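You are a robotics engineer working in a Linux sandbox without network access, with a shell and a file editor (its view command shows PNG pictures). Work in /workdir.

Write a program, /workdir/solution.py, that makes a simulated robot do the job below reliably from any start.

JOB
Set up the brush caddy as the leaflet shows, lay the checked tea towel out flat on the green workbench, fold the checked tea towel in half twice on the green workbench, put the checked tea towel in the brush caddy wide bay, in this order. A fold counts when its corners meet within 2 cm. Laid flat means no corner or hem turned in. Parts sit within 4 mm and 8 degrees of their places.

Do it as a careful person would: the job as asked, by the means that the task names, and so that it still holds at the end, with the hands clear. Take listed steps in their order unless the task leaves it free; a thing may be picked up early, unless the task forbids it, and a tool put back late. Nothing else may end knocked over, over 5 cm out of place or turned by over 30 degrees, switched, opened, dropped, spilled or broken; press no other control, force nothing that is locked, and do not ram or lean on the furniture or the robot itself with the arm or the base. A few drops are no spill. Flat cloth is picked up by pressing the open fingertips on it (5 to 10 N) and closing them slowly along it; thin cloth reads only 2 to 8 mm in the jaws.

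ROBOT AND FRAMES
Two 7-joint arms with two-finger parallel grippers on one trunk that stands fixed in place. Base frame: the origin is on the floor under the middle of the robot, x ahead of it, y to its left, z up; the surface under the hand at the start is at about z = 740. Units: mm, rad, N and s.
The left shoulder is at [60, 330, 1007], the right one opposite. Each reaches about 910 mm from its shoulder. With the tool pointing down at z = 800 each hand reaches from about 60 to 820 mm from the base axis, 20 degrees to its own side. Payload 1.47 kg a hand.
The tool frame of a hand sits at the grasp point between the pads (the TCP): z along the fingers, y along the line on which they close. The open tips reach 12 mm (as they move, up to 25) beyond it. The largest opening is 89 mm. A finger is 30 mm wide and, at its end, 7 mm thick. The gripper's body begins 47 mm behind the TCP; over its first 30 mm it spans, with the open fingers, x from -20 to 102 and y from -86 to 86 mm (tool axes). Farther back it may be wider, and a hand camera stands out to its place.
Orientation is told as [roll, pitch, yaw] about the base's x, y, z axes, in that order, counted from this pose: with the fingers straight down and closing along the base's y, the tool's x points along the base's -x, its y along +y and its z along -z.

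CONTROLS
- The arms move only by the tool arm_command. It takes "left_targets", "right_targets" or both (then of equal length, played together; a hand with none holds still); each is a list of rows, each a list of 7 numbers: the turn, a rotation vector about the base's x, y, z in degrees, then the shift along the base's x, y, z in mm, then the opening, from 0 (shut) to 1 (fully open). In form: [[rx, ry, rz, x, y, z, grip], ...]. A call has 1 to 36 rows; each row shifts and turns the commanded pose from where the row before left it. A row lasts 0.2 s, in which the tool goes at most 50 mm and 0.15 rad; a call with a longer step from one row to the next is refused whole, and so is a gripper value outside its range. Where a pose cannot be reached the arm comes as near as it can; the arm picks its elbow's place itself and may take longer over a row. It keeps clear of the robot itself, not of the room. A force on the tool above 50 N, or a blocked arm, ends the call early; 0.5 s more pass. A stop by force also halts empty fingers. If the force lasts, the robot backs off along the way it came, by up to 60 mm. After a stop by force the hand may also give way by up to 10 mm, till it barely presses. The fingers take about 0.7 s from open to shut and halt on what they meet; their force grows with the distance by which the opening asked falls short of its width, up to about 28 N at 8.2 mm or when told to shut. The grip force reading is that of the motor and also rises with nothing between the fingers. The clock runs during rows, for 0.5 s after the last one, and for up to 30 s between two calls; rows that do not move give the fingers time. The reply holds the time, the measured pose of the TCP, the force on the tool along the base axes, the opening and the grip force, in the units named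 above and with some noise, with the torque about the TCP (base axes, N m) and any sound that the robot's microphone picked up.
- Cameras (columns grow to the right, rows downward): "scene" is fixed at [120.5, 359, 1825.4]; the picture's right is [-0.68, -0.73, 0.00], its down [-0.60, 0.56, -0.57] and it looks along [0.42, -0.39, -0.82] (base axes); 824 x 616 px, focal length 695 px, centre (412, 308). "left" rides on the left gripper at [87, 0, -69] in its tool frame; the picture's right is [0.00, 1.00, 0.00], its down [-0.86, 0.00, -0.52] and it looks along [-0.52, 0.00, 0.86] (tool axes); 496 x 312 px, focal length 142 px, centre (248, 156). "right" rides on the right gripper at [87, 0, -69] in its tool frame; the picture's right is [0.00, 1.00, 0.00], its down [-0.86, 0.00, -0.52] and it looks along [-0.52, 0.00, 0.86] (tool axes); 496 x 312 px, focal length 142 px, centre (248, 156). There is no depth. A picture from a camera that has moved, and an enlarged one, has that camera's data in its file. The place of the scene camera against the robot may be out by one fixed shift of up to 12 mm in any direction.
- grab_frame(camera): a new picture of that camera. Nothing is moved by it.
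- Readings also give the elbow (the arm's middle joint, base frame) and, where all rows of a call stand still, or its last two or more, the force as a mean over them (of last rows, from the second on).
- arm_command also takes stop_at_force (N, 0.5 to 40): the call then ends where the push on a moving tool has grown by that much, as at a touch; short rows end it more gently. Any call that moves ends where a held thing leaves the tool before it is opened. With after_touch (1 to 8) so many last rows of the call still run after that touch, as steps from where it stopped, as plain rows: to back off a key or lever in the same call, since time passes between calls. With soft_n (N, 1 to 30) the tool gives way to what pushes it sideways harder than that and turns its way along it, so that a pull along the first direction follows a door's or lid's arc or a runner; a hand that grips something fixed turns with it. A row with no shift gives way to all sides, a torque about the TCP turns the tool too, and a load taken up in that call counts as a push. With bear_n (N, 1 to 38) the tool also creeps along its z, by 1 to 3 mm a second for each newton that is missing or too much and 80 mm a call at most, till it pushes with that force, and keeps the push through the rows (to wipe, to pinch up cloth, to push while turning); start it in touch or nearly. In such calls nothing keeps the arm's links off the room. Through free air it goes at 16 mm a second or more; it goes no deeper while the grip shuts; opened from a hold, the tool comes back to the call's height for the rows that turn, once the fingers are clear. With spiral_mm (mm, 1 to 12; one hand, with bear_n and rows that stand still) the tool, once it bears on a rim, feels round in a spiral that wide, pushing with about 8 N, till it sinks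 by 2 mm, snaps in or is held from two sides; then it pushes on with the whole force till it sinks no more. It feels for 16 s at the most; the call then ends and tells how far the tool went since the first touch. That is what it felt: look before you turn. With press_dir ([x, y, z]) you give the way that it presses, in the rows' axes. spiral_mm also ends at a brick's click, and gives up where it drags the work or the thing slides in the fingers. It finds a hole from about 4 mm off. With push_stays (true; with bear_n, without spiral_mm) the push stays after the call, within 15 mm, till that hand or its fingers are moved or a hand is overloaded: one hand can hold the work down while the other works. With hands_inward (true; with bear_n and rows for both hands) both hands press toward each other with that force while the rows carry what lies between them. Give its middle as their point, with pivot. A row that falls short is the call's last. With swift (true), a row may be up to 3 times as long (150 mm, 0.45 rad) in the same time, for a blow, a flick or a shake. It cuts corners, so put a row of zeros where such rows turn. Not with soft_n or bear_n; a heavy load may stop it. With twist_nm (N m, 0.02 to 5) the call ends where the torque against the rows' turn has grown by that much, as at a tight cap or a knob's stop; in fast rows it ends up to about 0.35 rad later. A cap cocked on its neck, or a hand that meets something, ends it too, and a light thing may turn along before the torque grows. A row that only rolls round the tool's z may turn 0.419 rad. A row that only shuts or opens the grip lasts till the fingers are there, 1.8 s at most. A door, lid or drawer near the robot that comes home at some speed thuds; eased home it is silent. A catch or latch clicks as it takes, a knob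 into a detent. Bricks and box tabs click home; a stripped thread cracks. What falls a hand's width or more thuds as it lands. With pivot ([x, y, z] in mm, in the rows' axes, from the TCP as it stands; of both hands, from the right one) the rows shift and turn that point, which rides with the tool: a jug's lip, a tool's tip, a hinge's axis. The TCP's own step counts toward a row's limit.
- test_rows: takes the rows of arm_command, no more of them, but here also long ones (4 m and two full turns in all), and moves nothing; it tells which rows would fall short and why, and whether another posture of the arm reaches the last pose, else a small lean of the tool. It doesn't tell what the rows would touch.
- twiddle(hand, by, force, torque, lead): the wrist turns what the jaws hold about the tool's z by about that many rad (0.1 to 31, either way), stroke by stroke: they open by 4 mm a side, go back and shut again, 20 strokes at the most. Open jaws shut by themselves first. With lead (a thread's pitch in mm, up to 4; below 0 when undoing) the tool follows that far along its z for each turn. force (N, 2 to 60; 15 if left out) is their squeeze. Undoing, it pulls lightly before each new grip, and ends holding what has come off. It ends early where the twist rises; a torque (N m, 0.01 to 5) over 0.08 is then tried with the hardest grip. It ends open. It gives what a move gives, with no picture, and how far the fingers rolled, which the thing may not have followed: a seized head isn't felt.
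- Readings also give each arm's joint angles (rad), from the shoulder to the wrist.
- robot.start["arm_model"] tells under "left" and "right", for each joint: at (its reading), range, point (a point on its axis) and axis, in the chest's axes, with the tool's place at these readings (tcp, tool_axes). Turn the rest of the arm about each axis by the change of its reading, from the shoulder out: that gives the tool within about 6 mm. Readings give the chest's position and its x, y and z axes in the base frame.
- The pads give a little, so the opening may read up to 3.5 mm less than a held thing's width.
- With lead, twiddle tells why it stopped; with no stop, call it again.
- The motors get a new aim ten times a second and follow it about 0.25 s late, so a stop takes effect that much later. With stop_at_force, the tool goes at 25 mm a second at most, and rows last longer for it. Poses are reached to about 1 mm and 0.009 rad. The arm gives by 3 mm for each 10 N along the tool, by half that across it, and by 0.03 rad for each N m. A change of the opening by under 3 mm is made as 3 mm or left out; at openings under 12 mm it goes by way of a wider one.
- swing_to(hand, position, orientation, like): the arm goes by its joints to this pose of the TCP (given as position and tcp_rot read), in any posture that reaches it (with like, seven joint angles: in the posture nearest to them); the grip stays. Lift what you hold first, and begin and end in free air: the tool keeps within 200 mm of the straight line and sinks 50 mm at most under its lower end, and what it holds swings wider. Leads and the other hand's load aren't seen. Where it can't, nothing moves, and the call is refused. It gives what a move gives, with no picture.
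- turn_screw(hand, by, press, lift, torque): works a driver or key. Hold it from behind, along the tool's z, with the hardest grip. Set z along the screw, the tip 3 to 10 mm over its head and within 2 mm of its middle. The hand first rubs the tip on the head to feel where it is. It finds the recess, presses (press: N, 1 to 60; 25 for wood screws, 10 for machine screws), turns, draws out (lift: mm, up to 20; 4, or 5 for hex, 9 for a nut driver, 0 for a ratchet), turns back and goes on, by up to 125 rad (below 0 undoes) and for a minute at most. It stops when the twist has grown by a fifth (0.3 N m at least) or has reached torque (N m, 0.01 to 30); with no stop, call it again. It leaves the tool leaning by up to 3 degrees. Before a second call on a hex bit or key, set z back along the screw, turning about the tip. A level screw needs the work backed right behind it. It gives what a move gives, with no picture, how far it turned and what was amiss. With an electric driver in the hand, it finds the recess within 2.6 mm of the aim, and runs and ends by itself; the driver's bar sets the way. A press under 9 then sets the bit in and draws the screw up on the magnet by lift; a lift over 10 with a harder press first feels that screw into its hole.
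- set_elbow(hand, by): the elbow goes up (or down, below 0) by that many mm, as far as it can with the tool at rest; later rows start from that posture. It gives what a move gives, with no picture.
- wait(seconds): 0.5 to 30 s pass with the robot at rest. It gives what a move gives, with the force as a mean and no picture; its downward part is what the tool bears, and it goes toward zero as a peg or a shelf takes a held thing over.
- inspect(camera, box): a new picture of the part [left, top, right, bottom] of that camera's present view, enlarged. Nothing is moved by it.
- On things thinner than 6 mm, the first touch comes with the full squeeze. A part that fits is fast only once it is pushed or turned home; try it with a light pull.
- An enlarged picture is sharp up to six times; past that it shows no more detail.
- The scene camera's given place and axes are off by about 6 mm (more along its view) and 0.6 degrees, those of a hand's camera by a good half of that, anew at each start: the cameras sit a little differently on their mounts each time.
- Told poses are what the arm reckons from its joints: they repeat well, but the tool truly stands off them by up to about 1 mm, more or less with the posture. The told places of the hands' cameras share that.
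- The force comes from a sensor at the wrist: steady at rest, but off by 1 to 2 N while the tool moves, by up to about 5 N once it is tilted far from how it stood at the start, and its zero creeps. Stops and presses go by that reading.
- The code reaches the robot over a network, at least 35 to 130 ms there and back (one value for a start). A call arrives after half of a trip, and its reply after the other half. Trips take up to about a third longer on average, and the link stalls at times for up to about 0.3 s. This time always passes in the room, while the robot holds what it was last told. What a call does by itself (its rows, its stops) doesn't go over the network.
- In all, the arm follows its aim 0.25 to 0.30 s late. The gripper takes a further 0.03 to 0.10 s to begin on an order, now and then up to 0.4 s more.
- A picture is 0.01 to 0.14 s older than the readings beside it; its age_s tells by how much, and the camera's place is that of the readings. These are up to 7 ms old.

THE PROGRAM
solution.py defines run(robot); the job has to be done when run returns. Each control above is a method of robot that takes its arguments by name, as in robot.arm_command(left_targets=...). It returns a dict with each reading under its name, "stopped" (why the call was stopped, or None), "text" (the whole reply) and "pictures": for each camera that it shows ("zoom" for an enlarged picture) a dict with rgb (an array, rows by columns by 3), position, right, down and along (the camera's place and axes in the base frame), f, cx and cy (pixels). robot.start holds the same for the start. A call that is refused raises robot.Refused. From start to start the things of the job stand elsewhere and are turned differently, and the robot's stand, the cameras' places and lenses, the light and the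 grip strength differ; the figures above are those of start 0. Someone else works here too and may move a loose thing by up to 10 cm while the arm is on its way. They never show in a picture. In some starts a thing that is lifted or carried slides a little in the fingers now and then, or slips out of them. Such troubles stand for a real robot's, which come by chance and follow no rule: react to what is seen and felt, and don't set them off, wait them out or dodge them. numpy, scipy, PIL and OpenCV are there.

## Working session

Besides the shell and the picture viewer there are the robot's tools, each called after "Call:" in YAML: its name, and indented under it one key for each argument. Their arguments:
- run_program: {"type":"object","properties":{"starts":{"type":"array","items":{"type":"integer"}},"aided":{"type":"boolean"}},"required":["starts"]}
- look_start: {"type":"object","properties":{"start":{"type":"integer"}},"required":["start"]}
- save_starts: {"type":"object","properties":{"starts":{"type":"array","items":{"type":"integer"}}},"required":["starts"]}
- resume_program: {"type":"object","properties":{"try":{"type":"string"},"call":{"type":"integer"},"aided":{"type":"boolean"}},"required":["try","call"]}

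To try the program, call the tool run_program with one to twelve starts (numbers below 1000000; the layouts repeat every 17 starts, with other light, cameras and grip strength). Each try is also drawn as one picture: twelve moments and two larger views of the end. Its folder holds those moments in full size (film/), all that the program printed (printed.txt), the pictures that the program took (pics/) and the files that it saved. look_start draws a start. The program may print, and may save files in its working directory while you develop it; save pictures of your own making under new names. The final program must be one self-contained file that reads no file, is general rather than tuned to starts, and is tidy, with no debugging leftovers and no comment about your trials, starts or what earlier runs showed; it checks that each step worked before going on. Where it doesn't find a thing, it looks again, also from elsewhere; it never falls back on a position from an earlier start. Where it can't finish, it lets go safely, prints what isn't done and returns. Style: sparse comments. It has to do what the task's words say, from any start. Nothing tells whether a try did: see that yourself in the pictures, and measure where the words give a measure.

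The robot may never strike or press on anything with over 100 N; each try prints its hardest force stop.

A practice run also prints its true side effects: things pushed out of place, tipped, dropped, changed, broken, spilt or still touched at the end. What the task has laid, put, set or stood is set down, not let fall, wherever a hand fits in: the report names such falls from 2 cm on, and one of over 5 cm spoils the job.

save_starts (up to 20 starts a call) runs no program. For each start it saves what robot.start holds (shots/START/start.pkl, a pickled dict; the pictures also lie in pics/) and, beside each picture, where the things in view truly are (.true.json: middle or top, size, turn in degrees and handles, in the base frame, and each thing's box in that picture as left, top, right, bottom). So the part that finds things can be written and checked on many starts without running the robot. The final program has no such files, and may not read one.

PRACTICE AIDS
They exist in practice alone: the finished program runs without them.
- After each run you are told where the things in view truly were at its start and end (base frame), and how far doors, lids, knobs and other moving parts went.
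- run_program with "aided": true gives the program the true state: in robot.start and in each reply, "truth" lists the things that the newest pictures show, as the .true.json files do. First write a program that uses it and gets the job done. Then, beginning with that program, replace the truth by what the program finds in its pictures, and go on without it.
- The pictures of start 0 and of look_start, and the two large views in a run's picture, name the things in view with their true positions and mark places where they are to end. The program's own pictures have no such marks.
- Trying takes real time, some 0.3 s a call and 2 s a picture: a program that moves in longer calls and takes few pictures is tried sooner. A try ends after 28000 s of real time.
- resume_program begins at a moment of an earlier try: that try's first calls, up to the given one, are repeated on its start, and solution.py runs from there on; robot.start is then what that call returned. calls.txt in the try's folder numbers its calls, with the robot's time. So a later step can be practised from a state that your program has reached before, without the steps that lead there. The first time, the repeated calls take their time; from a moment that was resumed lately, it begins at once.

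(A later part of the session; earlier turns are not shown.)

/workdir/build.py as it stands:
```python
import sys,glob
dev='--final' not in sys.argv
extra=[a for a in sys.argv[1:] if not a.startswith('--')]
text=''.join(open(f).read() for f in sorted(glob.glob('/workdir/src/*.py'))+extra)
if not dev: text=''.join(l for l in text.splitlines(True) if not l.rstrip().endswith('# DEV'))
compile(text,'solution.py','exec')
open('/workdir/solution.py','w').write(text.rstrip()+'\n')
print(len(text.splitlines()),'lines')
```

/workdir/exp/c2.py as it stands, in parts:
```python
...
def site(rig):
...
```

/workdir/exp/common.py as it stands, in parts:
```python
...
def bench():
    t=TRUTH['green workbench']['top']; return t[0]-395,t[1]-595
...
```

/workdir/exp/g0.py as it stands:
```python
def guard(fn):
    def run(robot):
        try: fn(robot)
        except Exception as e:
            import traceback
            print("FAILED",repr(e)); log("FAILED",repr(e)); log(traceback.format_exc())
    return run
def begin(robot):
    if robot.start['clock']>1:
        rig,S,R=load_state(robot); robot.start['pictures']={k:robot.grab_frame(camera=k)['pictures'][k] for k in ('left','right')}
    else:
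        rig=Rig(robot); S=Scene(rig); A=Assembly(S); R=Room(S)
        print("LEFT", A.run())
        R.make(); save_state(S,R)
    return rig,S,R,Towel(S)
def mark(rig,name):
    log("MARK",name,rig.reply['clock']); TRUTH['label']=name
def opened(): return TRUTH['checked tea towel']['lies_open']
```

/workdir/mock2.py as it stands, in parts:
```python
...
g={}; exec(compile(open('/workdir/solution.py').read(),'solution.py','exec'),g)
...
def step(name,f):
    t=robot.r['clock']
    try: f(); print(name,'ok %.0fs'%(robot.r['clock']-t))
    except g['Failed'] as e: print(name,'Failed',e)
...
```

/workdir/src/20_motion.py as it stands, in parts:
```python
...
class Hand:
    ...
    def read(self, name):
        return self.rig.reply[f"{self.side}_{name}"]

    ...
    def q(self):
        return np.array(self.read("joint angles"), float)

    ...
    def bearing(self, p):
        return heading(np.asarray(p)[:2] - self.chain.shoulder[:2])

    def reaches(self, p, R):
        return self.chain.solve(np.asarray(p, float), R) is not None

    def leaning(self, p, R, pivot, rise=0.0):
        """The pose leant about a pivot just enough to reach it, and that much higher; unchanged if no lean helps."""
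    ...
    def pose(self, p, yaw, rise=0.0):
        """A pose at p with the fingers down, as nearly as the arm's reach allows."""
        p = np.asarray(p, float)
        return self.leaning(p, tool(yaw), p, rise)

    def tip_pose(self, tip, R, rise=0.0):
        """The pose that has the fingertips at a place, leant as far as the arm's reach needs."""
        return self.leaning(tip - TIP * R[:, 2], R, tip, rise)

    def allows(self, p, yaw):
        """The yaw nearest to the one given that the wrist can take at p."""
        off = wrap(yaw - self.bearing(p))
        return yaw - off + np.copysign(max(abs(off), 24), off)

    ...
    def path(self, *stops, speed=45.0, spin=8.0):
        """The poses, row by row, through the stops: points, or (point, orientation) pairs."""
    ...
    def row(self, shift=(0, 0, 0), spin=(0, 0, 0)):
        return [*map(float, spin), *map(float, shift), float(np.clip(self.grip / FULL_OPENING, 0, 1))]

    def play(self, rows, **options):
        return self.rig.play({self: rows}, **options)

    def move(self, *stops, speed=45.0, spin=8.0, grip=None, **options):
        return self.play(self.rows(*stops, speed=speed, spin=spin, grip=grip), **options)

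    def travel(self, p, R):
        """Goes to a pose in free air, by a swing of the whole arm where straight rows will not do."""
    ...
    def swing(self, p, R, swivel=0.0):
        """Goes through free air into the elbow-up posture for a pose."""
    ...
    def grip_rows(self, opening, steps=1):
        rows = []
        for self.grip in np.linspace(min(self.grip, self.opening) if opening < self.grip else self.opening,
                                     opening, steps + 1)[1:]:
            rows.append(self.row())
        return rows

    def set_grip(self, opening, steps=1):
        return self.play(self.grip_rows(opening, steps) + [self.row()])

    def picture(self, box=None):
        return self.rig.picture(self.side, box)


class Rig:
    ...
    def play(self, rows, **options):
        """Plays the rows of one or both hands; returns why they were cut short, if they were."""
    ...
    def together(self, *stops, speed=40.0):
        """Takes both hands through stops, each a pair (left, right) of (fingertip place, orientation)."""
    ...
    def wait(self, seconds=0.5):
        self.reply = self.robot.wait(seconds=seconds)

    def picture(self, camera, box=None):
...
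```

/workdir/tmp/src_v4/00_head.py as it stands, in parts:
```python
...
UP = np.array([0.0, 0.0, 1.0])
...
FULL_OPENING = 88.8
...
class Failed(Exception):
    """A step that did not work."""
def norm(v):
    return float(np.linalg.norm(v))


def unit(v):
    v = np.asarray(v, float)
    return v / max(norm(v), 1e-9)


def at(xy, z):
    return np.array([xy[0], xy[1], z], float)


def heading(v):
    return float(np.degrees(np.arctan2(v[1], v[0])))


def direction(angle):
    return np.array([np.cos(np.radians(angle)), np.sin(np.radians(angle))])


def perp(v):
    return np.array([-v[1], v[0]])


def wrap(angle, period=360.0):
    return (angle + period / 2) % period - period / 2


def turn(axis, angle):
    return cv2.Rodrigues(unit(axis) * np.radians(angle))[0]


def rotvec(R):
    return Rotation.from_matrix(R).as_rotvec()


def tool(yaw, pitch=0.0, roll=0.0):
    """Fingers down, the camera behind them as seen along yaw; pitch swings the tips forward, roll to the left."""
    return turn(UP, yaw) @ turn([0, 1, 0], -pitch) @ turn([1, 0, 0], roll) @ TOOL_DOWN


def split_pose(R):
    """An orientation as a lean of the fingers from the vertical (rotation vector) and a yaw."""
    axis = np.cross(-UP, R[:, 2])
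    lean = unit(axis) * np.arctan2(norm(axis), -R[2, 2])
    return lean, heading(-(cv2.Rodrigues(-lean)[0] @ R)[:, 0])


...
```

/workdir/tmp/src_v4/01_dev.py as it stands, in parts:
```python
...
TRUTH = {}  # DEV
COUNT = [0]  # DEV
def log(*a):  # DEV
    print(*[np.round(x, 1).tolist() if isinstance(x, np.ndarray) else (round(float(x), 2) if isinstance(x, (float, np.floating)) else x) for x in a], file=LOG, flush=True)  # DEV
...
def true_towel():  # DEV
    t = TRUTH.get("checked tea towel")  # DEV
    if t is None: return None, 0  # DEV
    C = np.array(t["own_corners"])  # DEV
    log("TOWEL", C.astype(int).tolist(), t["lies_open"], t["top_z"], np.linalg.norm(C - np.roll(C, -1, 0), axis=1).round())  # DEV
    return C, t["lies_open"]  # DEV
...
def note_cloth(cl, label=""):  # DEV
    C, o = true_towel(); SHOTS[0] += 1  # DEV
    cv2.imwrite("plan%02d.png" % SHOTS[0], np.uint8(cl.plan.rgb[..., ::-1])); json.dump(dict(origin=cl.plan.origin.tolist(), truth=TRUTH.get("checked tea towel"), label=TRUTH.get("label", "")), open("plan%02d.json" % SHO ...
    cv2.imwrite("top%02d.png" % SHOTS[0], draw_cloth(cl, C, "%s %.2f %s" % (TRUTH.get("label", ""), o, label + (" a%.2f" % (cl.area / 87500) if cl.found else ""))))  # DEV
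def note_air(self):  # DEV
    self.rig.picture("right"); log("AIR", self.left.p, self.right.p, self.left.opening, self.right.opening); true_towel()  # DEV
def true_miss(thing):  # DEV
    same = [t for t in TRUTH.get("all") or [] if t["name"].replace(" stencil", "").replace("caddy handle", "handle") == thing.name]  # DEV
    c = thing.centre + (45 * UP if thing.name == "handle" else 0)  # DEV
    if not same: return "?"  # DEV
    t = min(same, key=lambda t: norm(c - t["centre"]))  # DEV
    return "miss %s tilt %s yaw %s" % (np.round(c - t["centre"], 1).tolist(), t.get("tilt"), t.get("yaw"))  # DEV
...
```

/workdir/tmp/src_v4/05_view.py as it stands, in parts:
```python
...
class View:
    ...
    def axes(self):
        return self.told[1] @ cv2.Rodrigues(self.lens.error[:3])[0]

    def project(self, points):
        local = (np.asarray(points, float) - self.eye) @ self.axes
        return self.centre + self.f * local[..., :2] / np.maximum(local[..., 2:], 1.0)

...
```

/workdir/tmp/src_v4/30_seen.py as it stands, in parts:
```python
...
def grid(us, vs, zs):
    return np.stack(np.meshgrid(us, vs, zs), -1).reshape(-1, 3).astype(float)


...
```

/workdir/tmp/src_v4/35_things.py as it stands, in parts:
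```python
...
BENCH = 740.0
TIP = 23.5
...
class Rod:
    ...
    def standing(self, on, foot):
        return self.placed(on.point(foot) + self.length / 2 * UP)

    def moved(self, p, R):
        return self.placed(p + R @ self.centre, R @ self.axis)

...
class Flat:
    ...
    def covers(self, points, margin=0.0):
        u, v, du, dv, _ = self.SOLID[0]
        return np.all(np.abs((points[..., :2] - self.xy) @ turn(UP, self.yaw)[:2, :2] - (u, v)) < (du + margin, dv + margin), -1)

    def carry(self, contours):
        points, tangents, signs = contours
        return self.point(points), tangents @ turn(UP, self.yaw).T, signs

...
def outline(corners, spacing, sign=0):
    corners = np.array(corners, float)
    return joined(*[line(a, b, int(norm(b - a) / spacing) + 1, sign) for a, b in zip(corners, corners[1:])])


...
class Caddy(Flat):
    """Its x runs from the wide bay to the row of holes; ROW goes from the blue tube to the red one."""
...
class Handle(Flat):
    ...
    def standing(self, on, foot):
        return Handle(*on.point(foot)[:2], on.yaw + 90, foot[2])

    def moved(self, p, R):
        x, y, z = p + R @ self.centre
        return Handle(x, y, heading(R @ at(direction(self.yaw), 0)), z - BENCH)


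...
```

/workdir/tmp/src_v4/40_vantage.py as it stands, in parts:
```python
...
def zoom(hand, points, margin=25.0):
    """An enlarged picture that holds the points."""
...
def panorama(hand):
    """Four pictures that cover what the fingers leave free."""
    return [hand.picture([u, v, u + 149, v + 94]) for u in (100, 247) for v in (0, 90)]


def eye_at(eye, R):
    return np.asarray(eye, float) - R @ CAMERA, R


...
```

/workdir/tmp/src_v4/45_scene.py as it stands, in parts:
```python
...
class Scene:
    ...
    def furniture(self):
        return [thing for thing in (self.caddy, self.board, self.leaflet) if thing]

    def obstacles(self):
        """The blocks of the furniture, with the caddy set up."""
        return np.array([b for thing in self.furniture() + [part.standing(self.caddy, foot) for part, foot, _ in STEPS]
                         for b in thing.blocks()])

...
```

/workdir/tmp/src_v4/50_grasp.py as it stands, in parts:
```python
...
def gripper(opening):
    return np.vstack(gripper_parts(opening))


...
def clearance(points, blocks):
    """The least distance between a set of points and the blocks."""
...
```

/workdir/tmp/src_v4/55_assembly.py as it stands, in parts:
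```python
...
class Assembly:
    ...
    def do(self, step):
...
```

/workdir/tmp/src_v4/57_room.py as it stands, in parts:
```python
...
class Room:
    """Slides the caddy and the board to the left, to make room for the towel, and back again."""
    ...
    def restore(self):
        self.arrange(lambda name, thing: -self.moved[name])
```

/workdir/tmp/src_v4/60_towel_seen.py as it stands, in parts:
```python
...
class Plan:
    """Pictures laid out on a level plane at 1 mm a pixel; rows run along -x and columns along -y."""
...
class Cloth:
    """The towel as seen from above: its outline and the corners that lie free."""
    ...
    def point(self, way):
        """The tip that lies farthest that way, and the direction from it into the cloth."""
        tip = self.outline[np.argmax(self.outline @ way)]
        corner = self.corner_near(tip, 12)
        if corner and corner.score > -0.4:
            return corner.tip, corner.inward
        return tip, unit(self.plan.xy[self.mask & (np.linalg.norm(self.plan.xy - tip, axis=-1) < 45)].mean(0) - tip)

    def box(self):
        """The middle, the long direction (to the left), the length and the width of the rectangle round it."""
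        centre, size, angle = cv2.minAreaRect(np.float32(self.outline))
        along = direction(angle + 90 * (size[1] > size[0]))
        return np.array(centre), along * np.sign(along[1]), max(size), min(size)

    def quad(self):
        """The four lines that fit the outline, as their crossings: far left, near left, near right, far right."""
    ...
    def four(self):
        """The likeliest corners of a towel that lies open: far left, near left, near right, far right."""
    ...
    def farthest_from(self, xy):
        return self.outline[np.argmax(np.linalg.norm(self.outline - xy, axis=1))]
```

```bash
cd /workdir; cat > src/70_towel.py <<'E'
# ---------------------------------------------------------------- handling cloth

LOW = BENCH + 26
DOWN = [0, 0, -1]


def lowest_edge(R):
    """From the middle of the shut fingertips to the part of them that touches first."""
    return sum(half * axis * np.clip(-8 * axis[2], -1, 1) for half, axis in ((15, R[:, 0]), (7, R[:, 1])))


class Handling:
    """Moves for cloth in the free part of the bench, between the caddy and the right wall."""

    def __init__(self, scene):
        self.scene, self.rig, self.left, self.right = scene, scene.rig, scene.rig.left, scene.rig.right
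        self.wall, self.back = scene.left_edge - 1190, scene.front + 400
        if scene.leaflet:
            edge = scene.leaflet.point(grid(0, np.linspace(-210, 210, 22), 0))
            self.back = np.min(edge[(edge[:, 1] < Room.SIDE) & (edge[:, 1] > -620), 0], initial=scene.front + 600)
        # Where the near left corner of the open towel belongs.
        self.home = np.array([max(scene.front + 25, np.clip(self.back - 360, 262, 285)), Room.SIDE - 55])
        log("SITE", self.home, self.back)  # DEV

    def view(self, xy, height, side):
        hand, scene = self.right, self.scene
        self.rise(hand, 150)
        hand.grip = FULL_OPENING
        eye = at(xy, BENCH + height)
        hand.travel(*hand.leaning(*eye_at(eye, tool(180, -13)), eye))
        plan = Plan(panorama(hand), (scene.front - 10, self.wall + 15), (self.home[0] + 440, side), BENCH + 2)
        cloth = Cloth(plan, (plan.xy[..., 0] > scene.front + 2) & ~np.any([t.covers(plan.xy, 3) for t in scene.furniture()], 0))
        note_cloth(cloth)  # DEV
        return cloth

    def look(self, offset=(150, -200), height=450):
        """The towel from above; where it does not show, from other places."""
        for shift, side in (((0, 0), 10), ((90, -120), 10), ((60, 130), 260)):
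            cloth = self.view(self.home + offset + shift, height, Room.SIDE + side)
            if cloth.found:
                return cloth
            self.let_go()
            height = 450
        raise Failed("the towel is not to be seen")

    def rise(self, hand, height):
        if hand.p[2] < BENCH + height - 5:
            hand.move(hand.leaning(at(hand.p, BENCH + height), hand.R, hand.p))

    def stance(self, hand, places, yaws, opening):
        """An orientation with the fingertips level with each other, in which the hand can work at the places."""
        blocks, points = self.scene.obstacles(), gripper(opening)
        for pitch in sorted(range(-45, 46, 3), key=abs):
            for yaw in yaws:
                R = tool(hand.allows(places[0], yaw), pitch)
                if all(clearance(at(xy, LOW) + points @ R.T, blocks) > 5 and hand.reaches(at(xy, LOW - 8), R)
                       and hand.reaches(at(xy, LOW + 40), R) for xy in places):
                    return R
        raise Failed("the towel is out of reach")

    def hover(self, hand, xy, R, opening):
        self.rise(hand, 125)
        hand.grip = opening
        above = hand.leaning(at(xy, LOW + 100), R, at(xy, LOW + 100))
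        carry(hand, above, self.scene.obstacles())
        if hand is self.right and not -0.1 < hand.q[2] < 0.8:
            hand.swing(*above, 0.4)

    def touch(self, hand, xy, R, height=12):
        if hand.move((at(xy, LOW + height), R)) or norm(hand.p[:2] - xy) > 8:
            raise Failed("the hand did not get to the towel")
        hand.shift([0, 0, -height - 22], stop_at_force=2.5)

    def gather(self, hand, force):
        hand.play([hand.row()] * 2 + hand.grip_rows(0, int(hand.grip / 7.2)) + [hand.row()], bear_n=force, press_dir=DOWN)
        log("PINCH", hand.side, hand.tip, hand.yaw, np.degrees(norm(split_pose(hand.R)[0])), hand.opening, hand.read("grip_force"))  # DEV
        hand.shift(10 * UP)

    def pinch(self, hand, xy, yaw, inward, opening=36, force=5, height=12):
        """Gathers a ridge between the fingertips; a narrow, light pinch takes the top layer alone."""
        R = self.stance(hand, [xy, xy + 15 * inward], [yaw], opening)
        self.hover(hand, xy, R, opening)
        xy = xy + inward * min(np.degrees(norm(split_pose(R)[0])), 7)
        for n in range(3):
            self.touch(hand, xy + 4 * n * inward, R, height)
            self.gather(hand, force + 1.5 * n)
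            if hand.opening > 1.4:
                return
            hand.set_grip(opening + 10 * n + 10)
        raise Failed("the fingers missed the towel")

    def pinch_corner(self, hand, tip, inward, height=12):
        """Pinches along the diagonal; the right hand faces the other way where the corner points ahead."""
        flip = hand is self.right and abs(wrap(heading(-inward) - hand.bearing(tip) - 10)) < 60
        self.pinch(hand, tip + 24 * inward, heading(-inward) + 180 * flip, inward, height=height)

    def pinch_layers(self, hand, xy, R, least, most):
        """Pinches again and again until the jaws read what two layers do."""
        p, R = hand.tip_pose(at(xy, BENCH) - lowest_edge(R), R, 60)
        self.hover(hand, p[:2], R, 50)
        for opening, force in ((50, 9), (50, 9), (56, 11), (50, 9), (62, 11)):
            hand.grip = opening
            self.touch(hand, p[:2], R, 20)
            self.gather(hand, force)
            if least < hand.opening < most:
                return
            hand.shift(-10 * UP)
            hand.play([hand.row()] + hand.grip_rows(opening, opening // 9) + [hand.row()], bear_n=force, press_dir=DOWN)
            hand.shift(30 * UP)
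        raise Failed("the fingers do not get both layers")

    def release(self, *hands, smooth=False):
        """Sets the pinches down; the opening fingers may smooth them out."""
        for hand in hands if smooth else ():
            hand.shift([0, 0, LOW - 8 - hand.p[2]], speed=20, stop_at_force=2.5)
            hand.play([hand.row()] + hand.grip_rows(36, 4) + [hand.row()], bear_n=3, press_dir=DOWN)
        self.rig.play({h: h.grip_rows(36, 1 if smooth else 3) + self.withdrawal(h) for h in hands})

    def withdrawal(self, hand):
        top = hand.p + 50 * (UP - hand.R[:, 2])
        return hand.rows(hand.p + 10 * (UP - hand.R[:, 2]), hand.leaning(top, hand.R, top))

    def park_left(self):
        hand = self.left
        if hand.p[1] < 0:
            hand.move(hand.leaning(at(hand.p, max(hand.p[2], BENCH + 250)), hand.R, hand.p))
            hand.travel(*hand.pose([400, 40, BENCH + 320], 110))

    def shake(self, *hands):
        self.rig.play({h: [h.row([0, 0, 110]), h.row([0, 0, -110])] * 3 + [h.row()] * 3 for h in hands}, swift=True)
        self.check_hold(*hands)

    def check_hold(self, *hands):
        if any(hand.opening < 0.5 for hand in hands):
            raise Failed("the towel slipped out")

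    def pair(self, grips, span, ahead, height, back=0.0, aside=-18):
        """Places for the fingertips of both hands, counted from home; back swings the fingers toward the robot."""
        x, y = self.home + [ahead, aside]
        return [(np.array([x, y - offset, BENCH + height]), turn([0, 1, 0], back) @ R) for offset, R in zip((0, span), grips)]

    def lift(self, stop, height=110):
        left, right = self.left, self.right
        apart = unit(at(right.p - left.p, 0))
        self.rig.together([(h.tip + height * UP + s * 0.07 * height * apart, h.R) for h, s in ((left, 1), (right, -1))], stop)
        self.check_hold(left, right)

    def stretch(self, grips):
        """Draws what both hands hold taut along y, with room to shake it; returns the span."""
        left, right = self.left, self.right
        self.rig.play({left: left.rows(left.tip_pose(left.tip, grips[0], 125)),
                       right: right.rows((right.p, right.tip_pose(right.tip - [0, 70, 0], grips[1], 125)[1]))})
        if not right.shift([0, -100, 0], speed=20, stop_at_force=3):
            raise Failed("the towel slipped out")
        right.shift([0, 8, 0])
        log("SPAN", norm(left.tip - right.tip))  # DEV
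        return norm(left.tip - right.tip)

    def draw_on(self, grips, span, height, ahead, aside=-18):
        """Lets the hanging cloth down before the bench and draws it on over the edge, which combs it out."""
        edge = self.scene.front - 25 - self.home[0]
        for stops, speed in ((((edge + 60, height, 20), (edge, height, 25), (edge, 60, 25)), 30),
                             (((edge + 70, 34, 15), (ahead - 12, 18, 5), (ahead, 9, 5)), 25)):
            self.rig.together(*[self.pair(grips, span, *stop, aside) for stop in stops], speed=speed)
            spy(self, "drawn")  # DEV
            self.check_hold(self.left, self.right)

    def rub(self, tracks):
        """Presses shut fingertips on the cloth and takes it along tracks, each a list of (place, yaw)."""
        rows = {}
        for hand, track in tracks.items():
            Rs = [hand.tip_pose(at(xy, BENCH), tool(yaw), 30)[1] for xy, yaw in track]
            poses = [(at(xy, BENCH) - lowest_edge(R) - TIP * R[:, 2], R) for (xy, _), R in zip(track, Rs)]
            if not all(hand.reaches(*pose) for pose in poses):
                raise Failed("the towel is out of reach")
            self.hover(hand, poses[0][0][:2], Rs[0], 0)
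            self.touch(hand, poses[0][0][:2], Rs[0], 25)
            steps = [(b[0] - a[0], np.degrees(rotvec(b[1] @ a[1].T))) for a, b in zip(poses, poses[1:])]
            rows[hand] = [hand.row()] + [hand.row(shift, spin * min(1, 8 / (norm(spin) + 1e-9))) for shift, spin in steps] + [hand.row()]
        self.rig.play(rows, bear_n=4, press_dir=DOWN)
        self.rig.play({hand: self.withdrawal(hand) for hand in tracks})
        self.park_left()

    def turn_round(self, centre, angle):
        """Turns the cloth by about a quarter, with two fingertips, and brings its middle to the middle of the site."""
        goal, tracks = self.home + [155, -155], {}
        for hand, side, yaw in ((self.left, 1, 135), (self.right, -1, 225)):
            tracks[hand] = [(centre + s * (goal - centre) + side * 110 * direction(107 + angle * (s - 0.5)), yaw + angle * (s - 0.5))
                            for s in np.linspace(0, 1, 23)]
        self.rub(tracks)

    def let_go(self):
        """Sets down whatever is held, on the bench."""
        holding = [hand for hand in (self.left, self.right) if hand.grip == 0 and hand.opening > 0.5]
        for hand in (self.left, self.right):
            if hand not in holding:
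                hand.set_grip(36)
                self.rise(hand, 150)
        if self.left not in holding:
            self.park_left()
        elif self.right not in holding:
            self.right.travel(*self.right.pose(at(self.home + [100, -400], BENCH + 300), 225))
        if holding:
            middle = np.mean([hand.tip for hand in holding], 0)
            place = self.home + [170, -150 if self.right in holding else -40]
            for shift in (at(place, middle[2]) - middle, (BENCH + 25 - middle[2]) * UP):
                self.rig.play({hand: hand.rows(hand.tip_pose(hand.tip + shift, hand.R), speed=30) for hand in holding})
            self.release(*holding)
        self.park_left()


E
cat > src/75_spread.py <<'E'
# ---------------------------------------------------------------- laying the towel flat

WIDTH, LENGTH = 300.0, 312.0


class Spreading(Handling):
    def lay_kite(self, tip, inward):
        """Hangs the towel from one corner and lays it out with that corner where the left hand can take it."""
        hand = self.right
        self.pinch_corner(hand, tip, inward, 35)
        way, end = direction(100), self.home + [75, -25]
        hand.move(at(hand.p, BENCH + 200), hand.pose(at(end - 330 * way, BENCH + 440), 105, rise=125))
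        self.shake(hand)
        spy(self, "kite")  # DEV
        hand.move(*[hand.pose(at(end - back * way, BENCH + height), 105) for back, height in ((430, 430), (350, 375), (30, 51), (0, 30))], speed=40)
        self.release(hand, smooth=True)

    def lay_triangle(self, cloth):
        """Hangs the kite from its head and its tail, and lays it down with its side corners ahead."""
        head, inward = cloth.point(direction(100))
        self.pinch_corner(self.right, *cloth.point(unit(cloth.farthest_from(head) - head)))
        self.pinch(self.left, head + 24 * inward, float(np.clip(heading(-inward) % 360, 85, 120)), inward)
        grips, span = (tool(90), tool(270)), 365
        self.lift(self.pair(grips, span, 120, 276))
        self.rig.play({hand: hand.rows(hand.tip_pose(hand.tip, R, 125)) for hand, R in zip((self.left, self.right), grips)})
        self.shake(self.left, self.right)
        spy(self, "triangle")  # DEV
        far = min(300, self.back - 45 - self.home[0])
        self.rig.together(*[self.pair(grips, span, *stop) for stop in ((far, 230), (far - 105, 165), (far - 255, 42), (far - 280, 12))])
        self.release(self.right)

    def take_side_corner(self):
        head = self.left.p[:2]
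        cloth = self.look((170, -260), 340)
        tip, inward = cloth.point(unit(perp(cloth.farthest_from(head) - head)))
        if not 200 < norm(tip - head) < 320:
            raise Failed("no corner came free")
        self.pinch_corner(self.right, tip, inward)

    def lay_open(self):
        """Hangs the towel from the two corners held and draws it onto the bench."""
        grips = tool(65), tool(115)
        self.lift(self.pair(grips, 225, 110, 325))
        span = self.stretch(grips)
        self.shake(self.left, self.right)
        spy(self, "hung")  # DEV
        self.draw_on(grips, span, 325, min(287, self.back - 55 - self.home[0]))
        self.release(self.right, self.left, smooth=True)
        self.park_left()

    def stroke(self, hand, corner, tip, inward):
        """Where a hand begins and ends when it drags a corner to a new tip and direction."""
        start, end = corner.tip + 34 * corner.inward, tip + 34 * inward
        yaws = sorted((heading(corner.inward) + side for side in (-90, 90)), key=lambda yaw: abs(wrap(yaw - hand.bearing(start) + 180)))
        R = self.stance(hand, [start, end, end - 24 * inward], yaws, 48)
        goal = turn(UP, np.clip(wrap(heading(inward) - heading(corner.inward)), -40, 40)) @ R
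        return start, R, end, goal if hand.reaches(at(end - 24 * inward, LOW), goal) else R, inward

    def smooth(self, strokes):
        """Drags corners to their places and strokes them out: one finger holds the cloth while the other opens."""
        for hand, (start, R, *_) in strokes.items():
            self.hover(hand, start, R, 0)
            self.touch(hand, start, R, 25)
        n = max(len(hand.path((at(end, hand.p[2]), R), speed=10, spin=5)) for hand, (_, _, end, R, _) in strokes.items())
        rows = {}
        for hand, (_, _, end, R, inward) in strokes.items():
            rows[hand] = [hand.row()] + [hand.row(at(end - hand.p[:2], 0) / n, np.degrees(rotvec(R @ hand.R.T)) / n)] * n
            outward = -at(unit(R[:2, 1]), 0) * np.sign(R[:2, 1] @ inward)
            for hand.grip in np.linspace(0, 48, 7)[1:]:
                rows[hand].append(hand.row(4 * outward))
            rows[hand] += [hand.row()] * 2
        self.rig.play(rows, bear_n=4, press_dir=DOWN)
        self.rig.play({hand: self.withdrawal(hand) for hand in strokes})
        self.park_left()

    def smooth_hem(self, cloth, far):
        """Draws the far or the near hem out to the towel's full size."""
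        corners, (ahead, aside) = cloth.four(), cloth.axes
        ends, others, out = (corners[::3], corners[1:3], ahead) if far else (corners[1:3], corners[::3], -ahead)
        depth = max(np.mean([c.tip @ out for c in others]) + LENGTH, *(c.tip @ out for c in ends)) + 4
        middle, jobs = np.mean([c.tip @ aside for c in corners]), []
        for corner, side in zip(ends, (aside, -aside)):
            goal = depth * out + max(middle * (side @ aside) + WIDTH / 2 + 7, corner.tip @ side) * side
            goal[0] = np.clip(goal[0], min(corner.tip[0], max(self.scene.front + 10, 240)),
                              max(corner.tip[0], min(self.back - 35, self.home[0] + 325)))
            jobs.append((corner, goal, -unit(side + out)))
            log("SMOOTH", far, corner.tip, goal, corner.score)  # DEV
        try:
            strokes = [{self.right: self.stroke(self.right, *jobs[1]), self.left: self.stroke(self.left, *jobs[0])}]
        except Failed:
            strokes = [{self.right: self.stroke(self.right, *job)} for job in jobs]
        for stroke in strokes:
            self.smooth(stroke)

    def comb(self, cloth):
        """Pushes the near hem over the bench's edge, where what is turned in falls open, and draws it back."""
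        corners, tracks = cloth.four(), {}
        near, reach = min(c.tip[0] for c in corners[1:3]), 95
        for hand, y, yaw in ((self.left, max(c.tip[1] for c in corners[:2]) - 50, 90), (self.right, min(c.tip[1] for c in corners[2:]) + 50, 250)):
            out = np.linspace(near + reach, self.scene.front + 12, 13)
            tracks[hand] = [(np.array([x, y]), yaw) for x in np.r_[out, [out[-1]] * 3, np.linspace(out[-1], self.home[0] + reach + 20, 16)]]
        self.rub(tracks)

    def tidy(self, cloth, done):
        """The next small repair on a towel that lies nearly open; returns its name, or None if none is left."""
        bad = [corner.score < -0.3 for corner in cloth.four()]
        if not done or done[-1] == "comb" or not any(bad) and done[-1] != "far":
            mark("far")  # DEV
            self.smooth_hem(cloth, True)
            return "far"
        if done.count("comb") >= 2 or done.count("turn") >= 2 and done[-1] != "turn" or len(done) > 6:
            return None
        if not any(bad) and "near" not in done:
            mark("near")  # DEV
            self.smooth_hem(cloth, False)
            return "near"
        if bad[1] or bad[2] or done[-1] == "turn":
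            mark("comb")  # DEV
            self.comb(cloth)
            return "comb"
        mark("turn")  # DEV
        self.turn_round(cloth.centre, (90 if bad[0] else -90) - heading(cloth.axes[0]))
        return "turn"

    def spread(self):
        """Returns the towel as seen lying flat."""
        kite, done = False, []
        for _ in range(40):
            if self.rig.reply["clock"] > TRUTH.get("until", 1e9): break  # DEV
            cloth = self.look()
            share = cloth.area / WIDTH / LENGTH
            try:
                if share > 0.65:
                    scores = [corner.score for corner in cloth.four()]
                    log("FOUR", share, np.array(scores), done)  # DEV
                    if share >= 0.965 and min(scores) > -0.05 or share > 0.945 and min(scores) > -0.2 and len(done) >= 2:
                        return cloth
                    done.append(self.tidy(cloth, done))
                    if done[-1]:
                        continue
                done = []
                head = cloth.point(direction(100))[0]
                tail = cloth.farthest_from(head)
                if kite and norm(head - tail) > 372:
                    kite = False
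                    mark("tri")  # DEV
                    self.lay_triangle(cloth)
                    self.take_side_corner()
                    mark("open")  # DEV
                    self.lay_open()
                    continue
                corners = [c for c in cloth.corners if c.score > -0.4] or cloth.corners[:1]
                corner = min(corners, key=lambda c: c.tip[1]) if corners and not kite else None
                mark("kite")  # DEV
                self.lay_kite(*((corner.tip, corner.inward) if corner else cloth.point(unit(tail - head))))
                kite = True
            except Failed as trouble:
                log("TROUBLE", trouble)  # DEV
                print(f"Looking again: {trouble}.")
                kite = False
                done.append("failed")
                self.let_go()
        raise Failed("the towel does not lie flat")


E
cat > src/80_fold.py <<'E'
# ---------------------------------------------------------------- folding and stowing

class Towel(Spreading):
    def fold_across(self, cloth):
        """Lifts the towel by the middles of its side hems and draws both halves onto the bench together."""
        corners = np.array([corner.tip for corner in cloth.four()])
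        left, right = corners[:2].mean(0), corners[2:].mean(0)
        across, grips = unit(right - left), (tool(90), tool(270))
        self.pinch(self.right, right - 17 * across, heading(across), -across, 42, 6)
        self.pinch(self.left, left + 17 * across, heading(-across), across, 42, 6)
        self.lift(self.pair(grips, norm(right - left) - 60, 130, 182))
        span = self.stretch(grips)
        spy(self, "halves")  # DEV
        self.draw_on(grips, span, 182, 152)
        self.release(self.right, self.left)
        self.park_left()

    def fold_again(self, cloth):
        """The same with the strip, which lies along x."""
        corners = cloth.quad()
        left, right = corners[:2].mean(0), corners[2:].mean(0)
        aside, pitches = unit(left - right), (-30, 10)
        self.pinch_layers(self.right, right + 16 * aside, tool(heading(aside), pitches[1]), 2.9, 4.5)
        self.pinch_layers(self.left, left - 16 * aside, tool(heading(aside), pitches[0]), 1.5, 12)
        grips, span = [tool(90, pitch) for pitch in pitches], norm(self.left.tip - self.right.tip)
        self.lift(self.pair(grips, span, 130, 165, aside=-105), 60)
        spy(self, "quarters")  # DEV
        self.draw_on(grips, span, 165, 148, -105)
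        self.release(self.right, self.left)
        self.park_left()

    def push_aside(self, cloth, y):
        """Drags the folded towel to the right of y."""
        by = y - cloth.outline[:, 1].max()
        if by < 0:
            self.rub({self.right: [(cloth.centre + [0, s * by - 35], 180) for s in np.linspace(0, 1, 16)]})

    def scoop(self, edge, inward, yaw, depth=70):
        """Gathers all layers from an edge: the outer finger sweeps in while the inner one stands on the cloth."""
        hand, opening = self.right, depth + 6
        xy, R = edge + inward * (opening / 2 - 6), turn(at(perp(inward), 0), -3) @ tool(yaw)
        self.hover(hand, xy, R, opening)
        self.touch(hand, xy, R, 20)
        rows = [hand.row()] * 2
        for hand.grip in np.linspace(opening, 14, 13)[1:]:
            rows.append(hand.row(at(inward, 0) * (opening - 14) / 24))
        hand.play(rows + hand.grip_rows(0) + [hand.row()] * 2, bear_n=12, press_dir=DOWN)
        log("SCOOP", hand.opening, hand.p)  # DEV

    def stow(self, cloth):
        """Carries the folded towel by its far edge and draws it into the wide bay, over the near rim."""
        hand, caddy = self.right, self.scene.caddy
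        corners, side = cloth.quad(), np.sign(direction(caddy.yaw)[1])
        inward = unit(perp(corners[0] - corners[3]))
        self.scoop((corners[0] + corners[3]) / 2, inward, heading(inward) - 90 * side)
        bay, away, R = caddy.point([Caddy.BAY, 0, 0])[:2], direction(caddy.yaw - 90 * side), tool(caddy.yaw)

        def over(ahead, height):
            return hand.tip_pose(at(bay + ahead * away, BENCH + height), R)

        hand.move(at(hand.p, BENCH + 200), hand.leaning(at(hand.p, BENCH + 330), hand.R, hand.p), speed=25)
        self.check_hold(hand)
        hand.move(over(-115, 305), over(-115, 130), speed=20)
        self.rig.wait(1.0)
        self.check_hold(hand)
        spy(self, "over bay")  # DEV
        hand.move(over(-115, 100), over(-85, 78), over(-40, 55), over(5, 32), over(18, Caddy.FLOOR + 14), speed=15)
        hand.shift([0, 0, -25], stop_at_force=2.5)
        rows = [hand.row()]
        for hand.grip in np.linspace(14, 60, 7)[1:]:
            rows.append(hand.row(at(away, 0) * 3.8))
        hand.play(rows + [hand.row()], bear_n=4, press_dir=DOWN)
        hand.move(hand.p + 30 * UP, hand.p + 220 * UP, speed=30)


E
cat >> src/01_dev.py <<'E'
def mark(name):  # DEV
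    log("MARK", name); TRUTH["label"] = name  # DEV
def spy(T, label, p=None, half=150):  # DEV
    if "scene" not in TRUTH: TRUTH["scene"] = T.rig.picture("scene")  # DEV
    u = np.clip(TRUTH["scene"].project(np.array(T.right.p + [0, 60, -100] if p is None else p, float)), [half, half * .75], [824 - half, 616 - half * .75]); T.rig.picture("scene", [u[0] - half, u[1] - half * .75, u[0] + half, u[1] + half * .75])  # DEV
    t = TRUTH.get("checked tea towel")  # DEV
    if t is None: return  # DEV
    C = np.array(t["own_corners"]); log("SPY", label, COUNT[0], C.astype(int).tolist(), t["lies_open"], np.linalg.norm(C[:, None] - C, axis=-1)[np.triu_indices(4, 1)].round().astype(int).tolist(), T.left.opening, T.right.opening)  # DEV
E
python3 - <<'E'
p='/workdir/src/01_dev.py'; s=open(p).read()
a=s.index("def note_air"); b=s.index("def true_miss"); s=s[:a]+s[b:]
open(p,'w').write(s)
p='/workdir/exp/g0.py'; s=open(p).read()
a=s.index("def mark"); b=s.index("def opened"); s=s[:a]+s[b:]
open(p,'w').write(s)
E
cat > exp/v1.py <<'E'
def close(T,xy,h=230):
    hand=T.right; T.rise(hand,150); eye=at(xy,BENCH+h); hand.travel(*hand.leaning(*eye_at(eye,tool(180,-13)),eye)); TRUTH['tag']='close'
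    zoom(hand,at(xy,BENCH)+grid([-90,90],[-100,100],0),5); TRUTH['tag']=''; true_towel()
def say(label):
    t=TRUTH['checked tea towel']; C=np.array(t['own_corners']); D=np.linalg.norm(C[:,None]-C,axis=-1)[np.triu_indices(4,1)]
    print(label,t['lies_open'],D.round().astype(int).tolist(),(C[:,2]-740).round().astype(int).tolist()); log("SAY",label,t['lies_open'],D.round().astype(int).tolist(),(C[:,2]-740).round().astype(int).tolist())
def finish(rig,S,R,T,cl):
    say('flat')
    mark('fold1'); T.fold_across(cl); cl=T.look(); say('fold1 %d %d'%cl.box()[2:])
    mark('spin'); c,along,_,_=cl.box(); T.turn_round(c,180-heading(along)); cl=T.look(); say('spin %d %d'%cl.box()[2:])
    mark('fold2'); T.fold_again(cl); cl=T.look(); close(T,cl.centre); say('fold2 %d %d'%cl.box()[2:])
    mark('restore'); T.push_aside(cl,S.caddy.xy[1]-R.moved['caddy']-185); R.restore(); T.park_left(); cl=T.look(); say('before')
    mark('stow'); T.stow(cl); close(T,S.caddy.point([Caddy.BAY,0,0])[:2],330); say('stowed')
E
cat > exp/v2.py <<'E'
@guard
def run(robot):
    rig,S,R,T=begin(robot); TRUTH['until']=rig.reply['clock']+560
    finish(rig,S,R,T,T.spread())
E
python3 build.py exp/g0.py exp/v1.py exp/v2.py; ls tmp/*.py; ls tmp/state_*
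```

```text
2329 lines
tmp/b1.py
tmp/b2.py
tmp/c1.py
tmp/c2.py
tmp/cal.py
tmp/close.py
tmp/cls.py
tmp/col.py
tmp/crop.py
tmp/d26.py
tmp/dbg.py
tmp/det.py
tmp/det2.py
tmp/edge.py
tmp/four.py
tmp/h1.py
tmp/ik1.py
tmp/k5.py
tmp/kinks.py
tmp/kk.py
tmp/l1.py
tmp/m1.py
tmp/m2.py
tmp/mos.py
tmp/n1.py
tmp/n2.py
tmp/n3.py
tmp/notes.py
tmp/pat.py
tmp/pics.py
tmp/plan.py
tmp/pt.py
tmp/r2.py
tmp/rect.py
tmp/sol_049.py
tmp/tab.py
tmp/tc.py
tmp/tops.py
tmp/w.py
tmp/zs.py
tmp/state_0.pkl
tmp/state_1.pkl
tmp/state_10.pkl
tmp/state_12.pkl
tmp/state_13.pkl
tmp/state_14.pkl
tmp/state_15.pkl
tmp/state_2.pkl
tmp/state_3.pkl
tmp/state_4.pkl
tmp/state_5.pkl
tmp/state_6.pkl
tmp/state_7.pkl
tmp/state_8.pkl
tmp/state_9.pkl
```

```bash
cd /workdir; cat > tmp/m3.py <<'E'
g['spy']=lambda *a,**k:None
def fake(poly):
    p=g['Plan'].__new__(g['Plan']); p.origin=np.array([T.home[0]+440,-180.]); rows,cols=560,700
    p.xy=p.origin-np.stack(np.mgrid[:rows,:cols],-1); p.seen=np.ones((rows,cols),bool); p.rgb=np.zeros((rows,cols,3),np.float32)+np.float32([60,130,70])
    m=np.zeros((rows,cols),np.uint8); cv2.fillPoly(m,[np.int32((p.origin-np.array(poly))[:,::-1])],1)
    k=((p.xy[...,0]//15)%2+(p.xy[...,1]//15)%2)/2; col=np.float32([220,220,220])*(1-k[...,None])+np.float32([40,70,170])*k[...,None]
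    p.rgb[m>0]=col[m>0]; return g['Cloth'](p,p.seen)
h=T.home; print('start',n,'front',round(S.front),'home',h.round(),'back',round(T.back))
rect=lambda x0,x1,y0,y1:[h+[x0,y0],h+[x1,y0],h+[x1,y1],h+[x0,y1]]
full=fake(rect(0,305,0,-300)); kite=fake([h+[75,-5],h+[200,-220],h+[145,-410],h+[30,-230]]); tri=fake([h+[20,0],h+[225,-190],h+[20,-400]])
strip=fake(rect(5,160,0,-300)); strip2=fake(rect(5,305,-75,-235)); stack=fake(rect(10,160,-75,-235))
T.pinch_layers.__func__.__defaults__
old=g['Hand'].opening
T.look=lambda *a:tri
step('kite',lambda:T.lay_kite(h+[150,-300],np.array([0,1.])))
step('tri',lambda:(T.lay_triangle(kite),T.take_side_corner())); step('open',T.lay_open)
step('far',lambda:T.smooth_hem(full,True)); step('near',lambda:T.smooth_hem(full,False)); step('comb',lambda:T.comb(full))
step('ccw',lambda:T.turn_round(full.centre,90)); step('cw',lambda:T.turn_round(full.centre,-90))
step('fold1',lambda:T.fold_across(full)); step('spin',lambda:T.turn_round(strip.centre,90))
pl=T.pinch_layers; T.pinch_layers=lambda a,b,c,d,e:pl(a,b,c,1,99)
step('fold2',lambda:T.fold_again(strip2)); step('push',lambda:T.push_aside(stack,-400))
S.caddy.xy[1]-=R.moved['caddy']; step('stow',lambda:T.stow(stack))
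g['LOG'].flush(); L=[l for l in open('log.txt') if l.startswith('DUET')]
print('least gap',min(float(l.split()[-1]) for l in L),'bad',sum('False' in l for l in L),'of',len(L))
E
for s in 1 8 13 15; do python3 mock2.py $s tmp/m3.py; done 2>&1 | cut -c1-150
```

```text
start 1 front 207 home [ 285. -245.] back 681
kite ok 24s
tri ok 38s
open ok 26s
far ok 18s
near ok 18s
comb Failed the towel is out of reach
ccw Failed the towel is out of reach
cw Failed the towel is out of reach
fold1 ok 32s
spin Failed the towel is out of reach
fold2 ok 31s
push ok 11s
stow ok 27s
least gap 26.12 bad 0 of 50
start 8 front 252 home [ 285. -245.] back 696
kite ok 24s
tri ok 38s
open ok 25s
far ok 18s
near ok 18s
comb Failed the towel is out of reach
ccw Failed the towel is out of reach
cw Failed the towel is out of reach
fold1 ok 31s
spin Failed the towel is out of reach
fold2 ok 30s
push ok 11s
stow ok 27s
least gap 26.12 bad 0 of 47
start 13 front 300 home [ 325. -245.] back 732
kite ok 24s
tri ok 38s
open ok 25s
far ok 18s
near ok 18s
comb Failed the towel is out of reach
ccw Failed the towel is out of reach
cw Failed the towel is out of reach
fold1 ok 31s
spin Failed the towel is out of reach
fold2 ok 30s
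push ok 11s
stow ok 25s
least gap 26.12 bad 0 of 47
start 15 front 204 home [ 262. -245.] back 616
kite ok 24s
tri ok 38s
open ok 25s
far ok 18s
near ok 18s
comb Failed the towel is out of reach
ccw Failed the towel is out of reach
cw Failed the towel is out of reach
fold1 ok 31s
spin ok 20s
fold2 ok 30s
push ok 11s
stow ok 27s
least gap 26.12 bad 0 of 48
```

```bash
cd /workdir; python3 - <<'E'
p='/workdir/src/70_towel.py'; s=open(p).read()
a=s.index("def lowest_edge"); b=s.index("class Handling")
s=s[:a]+'''def standing(hand, xy, R):
    """The pose, leant as far as the reach needs, in which the lowest edge of the shut fingertips is on the bench at xy."""
    pose = None, R
    for _ in range(3):
        edge = sum(half * axis * np.clip(-8 * axis[2], -1, 1) for half, axis in ((15, pose[1][:, 0]), (7, pose[1][:, 1])))
        pose = hand.tip_pose(at(xy, BENCH - 3) - edge, R, 50)
    if not hand.reaches(*pose):
        raise Failed("the towel is out of reach")
    return pose


'''+s[b:]
s=s.replace("p, R = hand.tip_pose(at(xy, BENCH) - lowest_edge(R), R, 60)","p, R = standing(hand, xy, R)")
a=s.index("            Rs = [hand.tip_pose(at(xy, BENCH), tool(yaw), 30)"); b=s.index("            steps = [(b[0] - a[0], np.degrees(rotvec(b[1] @ a[1].T))) for a, b in zip(poses, poses[1:])]")
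s=s[:a]+'''            poses = [standing(hand, xy, tool(yaw)) for xy, yaw in track]
            self.hover(hand, poses[0][0][:2], poses[0][1], 0)
            self.touch(hand, poses[0][0][:2], poses[0][1], 25)
            log("RUB", hand.side, [int(np.degrees(norm(split_pose(R)[0]))) for _, R in poses])  # DEV
'''+s[b:]
open(p,'w').write(s)
E
python3 build.py exp/g0.py exp/v1.py exp/v2.py; for s in 1 8 13 15; do python3 mock2.py $s tmp/m3.py; grep RUB tmp/mock2/x_start$s/log.txt; done 2>&1 | cut -c1-150
```

```text
2333 lines
start 1 front 207 home [ 285. -245.] back 681
kite ok 24s
tri ok 38s
open ok 26s
far ok 18s
near ok 18s
comb ok 22s
ccw ok 20s
cw ok 18s
fold1 ok 31s
spin ok 20s
fold2 ok 31s
push ok 11s
stow ok 27s
least gap 26.12 bad 0 of 50
RUB left [0, 0, 0, 0, 0, 0, 0, 0, 0, 0, 0, 0, 0, 0, 0, 0, 0, 0, 0, 0, 0, 0, 0, 0, 0, 0, 0, 0, 0, 0, 0, 0]
RUB right [0, 0, 0, 0, 0, 0, 3, 6, 9, 12, 14, 14, 18, 18, 18, 18, 18, 14, 15, 12, 9, 9, 6, 3, 0, 0, 0, 0, 0, 0, 0, 0]
RUB left [12, 12, 9, 9, 6, 6, 3, 3, 0, 0, 0, 0, 0, 0, 0, 0, 0, 0, 0, 3, 3, 3, 6]
RUB right [0, 0, 0, 0, 0, 0, 0, 0, 0, 0, 0, 0, 0, 0, 0, 0, 0, 0, 0, 0, 0, 0, 0]
RUB left [3, 3, 0, 0, 0, 0, 0, 0, 0, 0, 0, 0, 0, 0, 0, 3, 6, 6, 9, 9, 12, 12, 14]
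RUB right [0, 0, 0, 0, 0, 0, 0, 0, 0, 0, 0, 0, 0, 0, 0, 0, 0, 0, 0, 0, 0, 0, 0]
RUB left [3, 0, 0, 0, 0, 0, 0, 0, 0, 0, 0, 0, 0, 0, 0, 0, 0, 0, 0, 0, 3, 3, 6]
RUB right [0, 0, 0, 0, 0, 0, 0, 0, 0, 0, 0, 0, 0, 0, 0, 0, 0, 0, 0, 0, 0, 0, 0]
RUB right [0, 0, 0, 0, 0, 0, 0, 0, 0, 0, 0, 0, 0, 0, 0, 0]
start 8 front 252 home [ 285. -245.] back 696
kite ok 24s
tri ok 38s
open ok 25s
far ok 18s
near ok 18s
comb ok 22s
ccw ok 20s
cw ok 18s
fold1 ok 30s
spin ok 20s
fold2 ok 30s
push ok 11s
stow ok 27s
least gap 26.12 bad 0 of 47
RUB left [0, 0, 0, 0, 0, 0, 0, 0, 0, 0, 0, 0, 0, 0, 0, 0, 0, 0, 0, 0, 0, 0, 0, 0, 0, 0, 0, 0, 0, 0, 0, 0]
RUB right [0, 0, 0, 0, 0, 0, 0, 0, 3, 6, 6, 9, 12, 12, 12, 12, 12, 8, 6, 6, 3, 3, 0, 0, 0, 0, 0, 0, 0, 0, 0, 0]
RUB left [12, 12, 9, 9, 6, 6, 3, 3, 0, 0, 0, 0, 0, 0, 0, 0, 0, 0, 0, 3, 3, 3, 6]
RUB right [0, 0, 0, 0, 0, 0, 0, 0, 0, 0, 0, 0, 0, 0, 0, 0, 0, 0, 0, 0, 0, 0, 0]
RUB left [3, 3, 0, 0, 0, 0, 0, 0, 0, 0, 0, 0, 0, 0, 0, 3, 6, 6, 9, 9, 12, 12, 14]
RUB right [0, 0, 0, 0, 0, 0, 0, 0, 0, 0, 0, 0, 0, 0, 0, 0, 0, 0, 0, 0, 0, 0, 0]
RUB left [3, 0, 0, 0, 0, 0, 0, 0, 0, 0, 0, 0, 0, 0, 0, 0, 0, 0, 0, 0, 3, 3, 6]
RUB right [0, 0, 0, 0, 0, 0, 0, 0, 0, 0, 0, 0, 0, 0, 0, 0, 0, 0, 0, 0, 0, 0, 0]
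RUB right [0, 0, 0, 0, 0, 0, 0, 0, 0, 0, 0, 0, 0, 0, 0, 0]
start 13 front 300 home [ 325. -245.] back 732
kite ok 24s
tri ok 38s
open ok 25s
far ok 18s
near ok 18s
comb ok 22s
ccw ok 20s
cw ok 18s
fold1 ok 30s
spin ok 20s
fold2 ok 30s
push ok 11s
stow ok 25s
least gap 26.12 bad 0 of 47
RUB left [3, 0, 0, 0, 0, 0, 0, 0, 0, 0, 0, 0, 0, 0, 0, 0, 0, 0, 0, 0, 0, 0, 0, 0, 0, 0, 0, 0, 0, 3, 3, 6]
RUB right [0, 0, 0, 0, 0, 0, 0, 0, 0, 0, 0, 0, 0, 0, 0, 0, 0, 0, 0, 0, 0, 0, 0, 0, 0, 0, 0, 0, 0, 0, 0, 0]
RUB left [18, 18, 15, 14, 12, 12, 12, 9, 9, 9, 6, 6, 6, 6, 6, 6, 6, 6, 6, 6, 9, 9, 9]
RUB right [0, 0, 0, 0, 0, 0, 0, 0, 0, 0, 0, 0, 0, 0, 0, 0, 0, 0, 0, 0, 0, 0, 0]
RUB left [9, 6, 6, 6, 6, 6, 3, 3, 3, 3, 6, 6, 6, 9, 9, 9, 12, 12, 14, 14, 18, 18, 21]
RUB right [0, 0, 0, 0, 0, 0, 0, 0, 0, 0, 0, 0, 0, 0, 0, 0, 0, 0, 0, 0, 0, 0, 0]
RUB left [9, 8, 6, 6, 3, 3, 3, 0, 0, 0, 0, 0, 0, 0, 0, 0, 3, 3, 3, 6, 6, 9, 9]
RUB right [0, 0, 0, 0, 0, 0, 0, 0, 0, 0, 0, 0, 0, 0, 0, 0, 0, 0, 0, 0, 0, 0, 0]
RUB right [0, 0, 0, 0, 0, 0, 0, 0, 0, 0, 0, 0, 0, 0, 0, 0]
start 15 front 204 home [ 262. -245.] back 616
kite ok 24s
tri ok 38s
open ok 25s
far ok 18s
near ok 18s
comb ok 22s
ccw ok 20s
cw ok 18s
fold1 ok 30s
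spin ok 20s
fold2 ok 30s
push ok 11s
stow ok 27s
least gap 26.12 bad 0 of 48
RUB left [0, 0, 0, 0, 0, 0, 0, 0, 0, 0, 0, 0, 0, 0, 0, 0, 0, 0, 0, 0, 0, 0, 0, 0, 0, 0, 0, 0, 0, 0, 0, 0]
RUB right [0, 0, 0, 0, 0, 3, 6, 9, 11, 11, 15, 18, 18, 18, 18, 18, 18, 18, 15, 14, 12, 9, 9, 6, 3, 0, 0, 0, 0, 0, 0, 0]
RUB left [9, 9, 6, 3, 3, 0, 0, 0, 0, 0, 0, 0, 0, 0, 0, 0, 0, 0, 0, 0, 0, 3, 3]
RUB right [0, 0, 0, 0, 0, 0, 0, 0, 0, 0, 0, 0, 0, 0, 0, 0, 0, 0, 0, 0, 0, 0, 0]
RUB left [0, 0, 0, 0, 0, 0, 0, 0, 0, 0, 0, 0, 0, 0, 0, 0, 0, 3, 3, 6, 9, 9, 12]
RUB right [0, 0, 0, 0, 0, 0, 0, 0, 0, 0, 0, 0, 0, 0, 0, 0, 0, 0, 0, 0, 0, 0, 0]
RUB left [0, 0, 0, 0, 0, 0, 0, 0, 0, 0, 0, 0, 0, 0, 0, 0, 0, 0, 0, 0, 0, 0, 3]
RUB right [6, 3, 0, 0, 0, 0, 0, 0, 0, 0, 0, 0, 0, 0, 0, 0, 0, 0, 0, 0, 0, 0, 0]
RUB right [0, 0, 0, 0, 0, 0, 0, 0, 0, 0, 0, 0, 0, 0, 0, 0]
```

```bash
cd /workdir; cat > exp/v3.py <<'E'
@guard
def run(robot):
    rig,S,R,T=begin(robot); cl=T.look(); F=cl.four()
    T.pinch_corner(T.right,F[3].tip,F[3].inward); T.pinch(T.left,F[0].tip+22*F[0].inward-[11,0],90,np.array([0,-1.]),40)
    mark('open'); T.lay_open(); cl=T.look(); say('laid')
    mark('far'); T.smooth_hem(cl,True); cl=T.look()
    finish(rig,S,R,T,cl)
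E
python3 build.py exp/g0.py exp/v1.py exp/v3.py
```

```text
2336 lines
```

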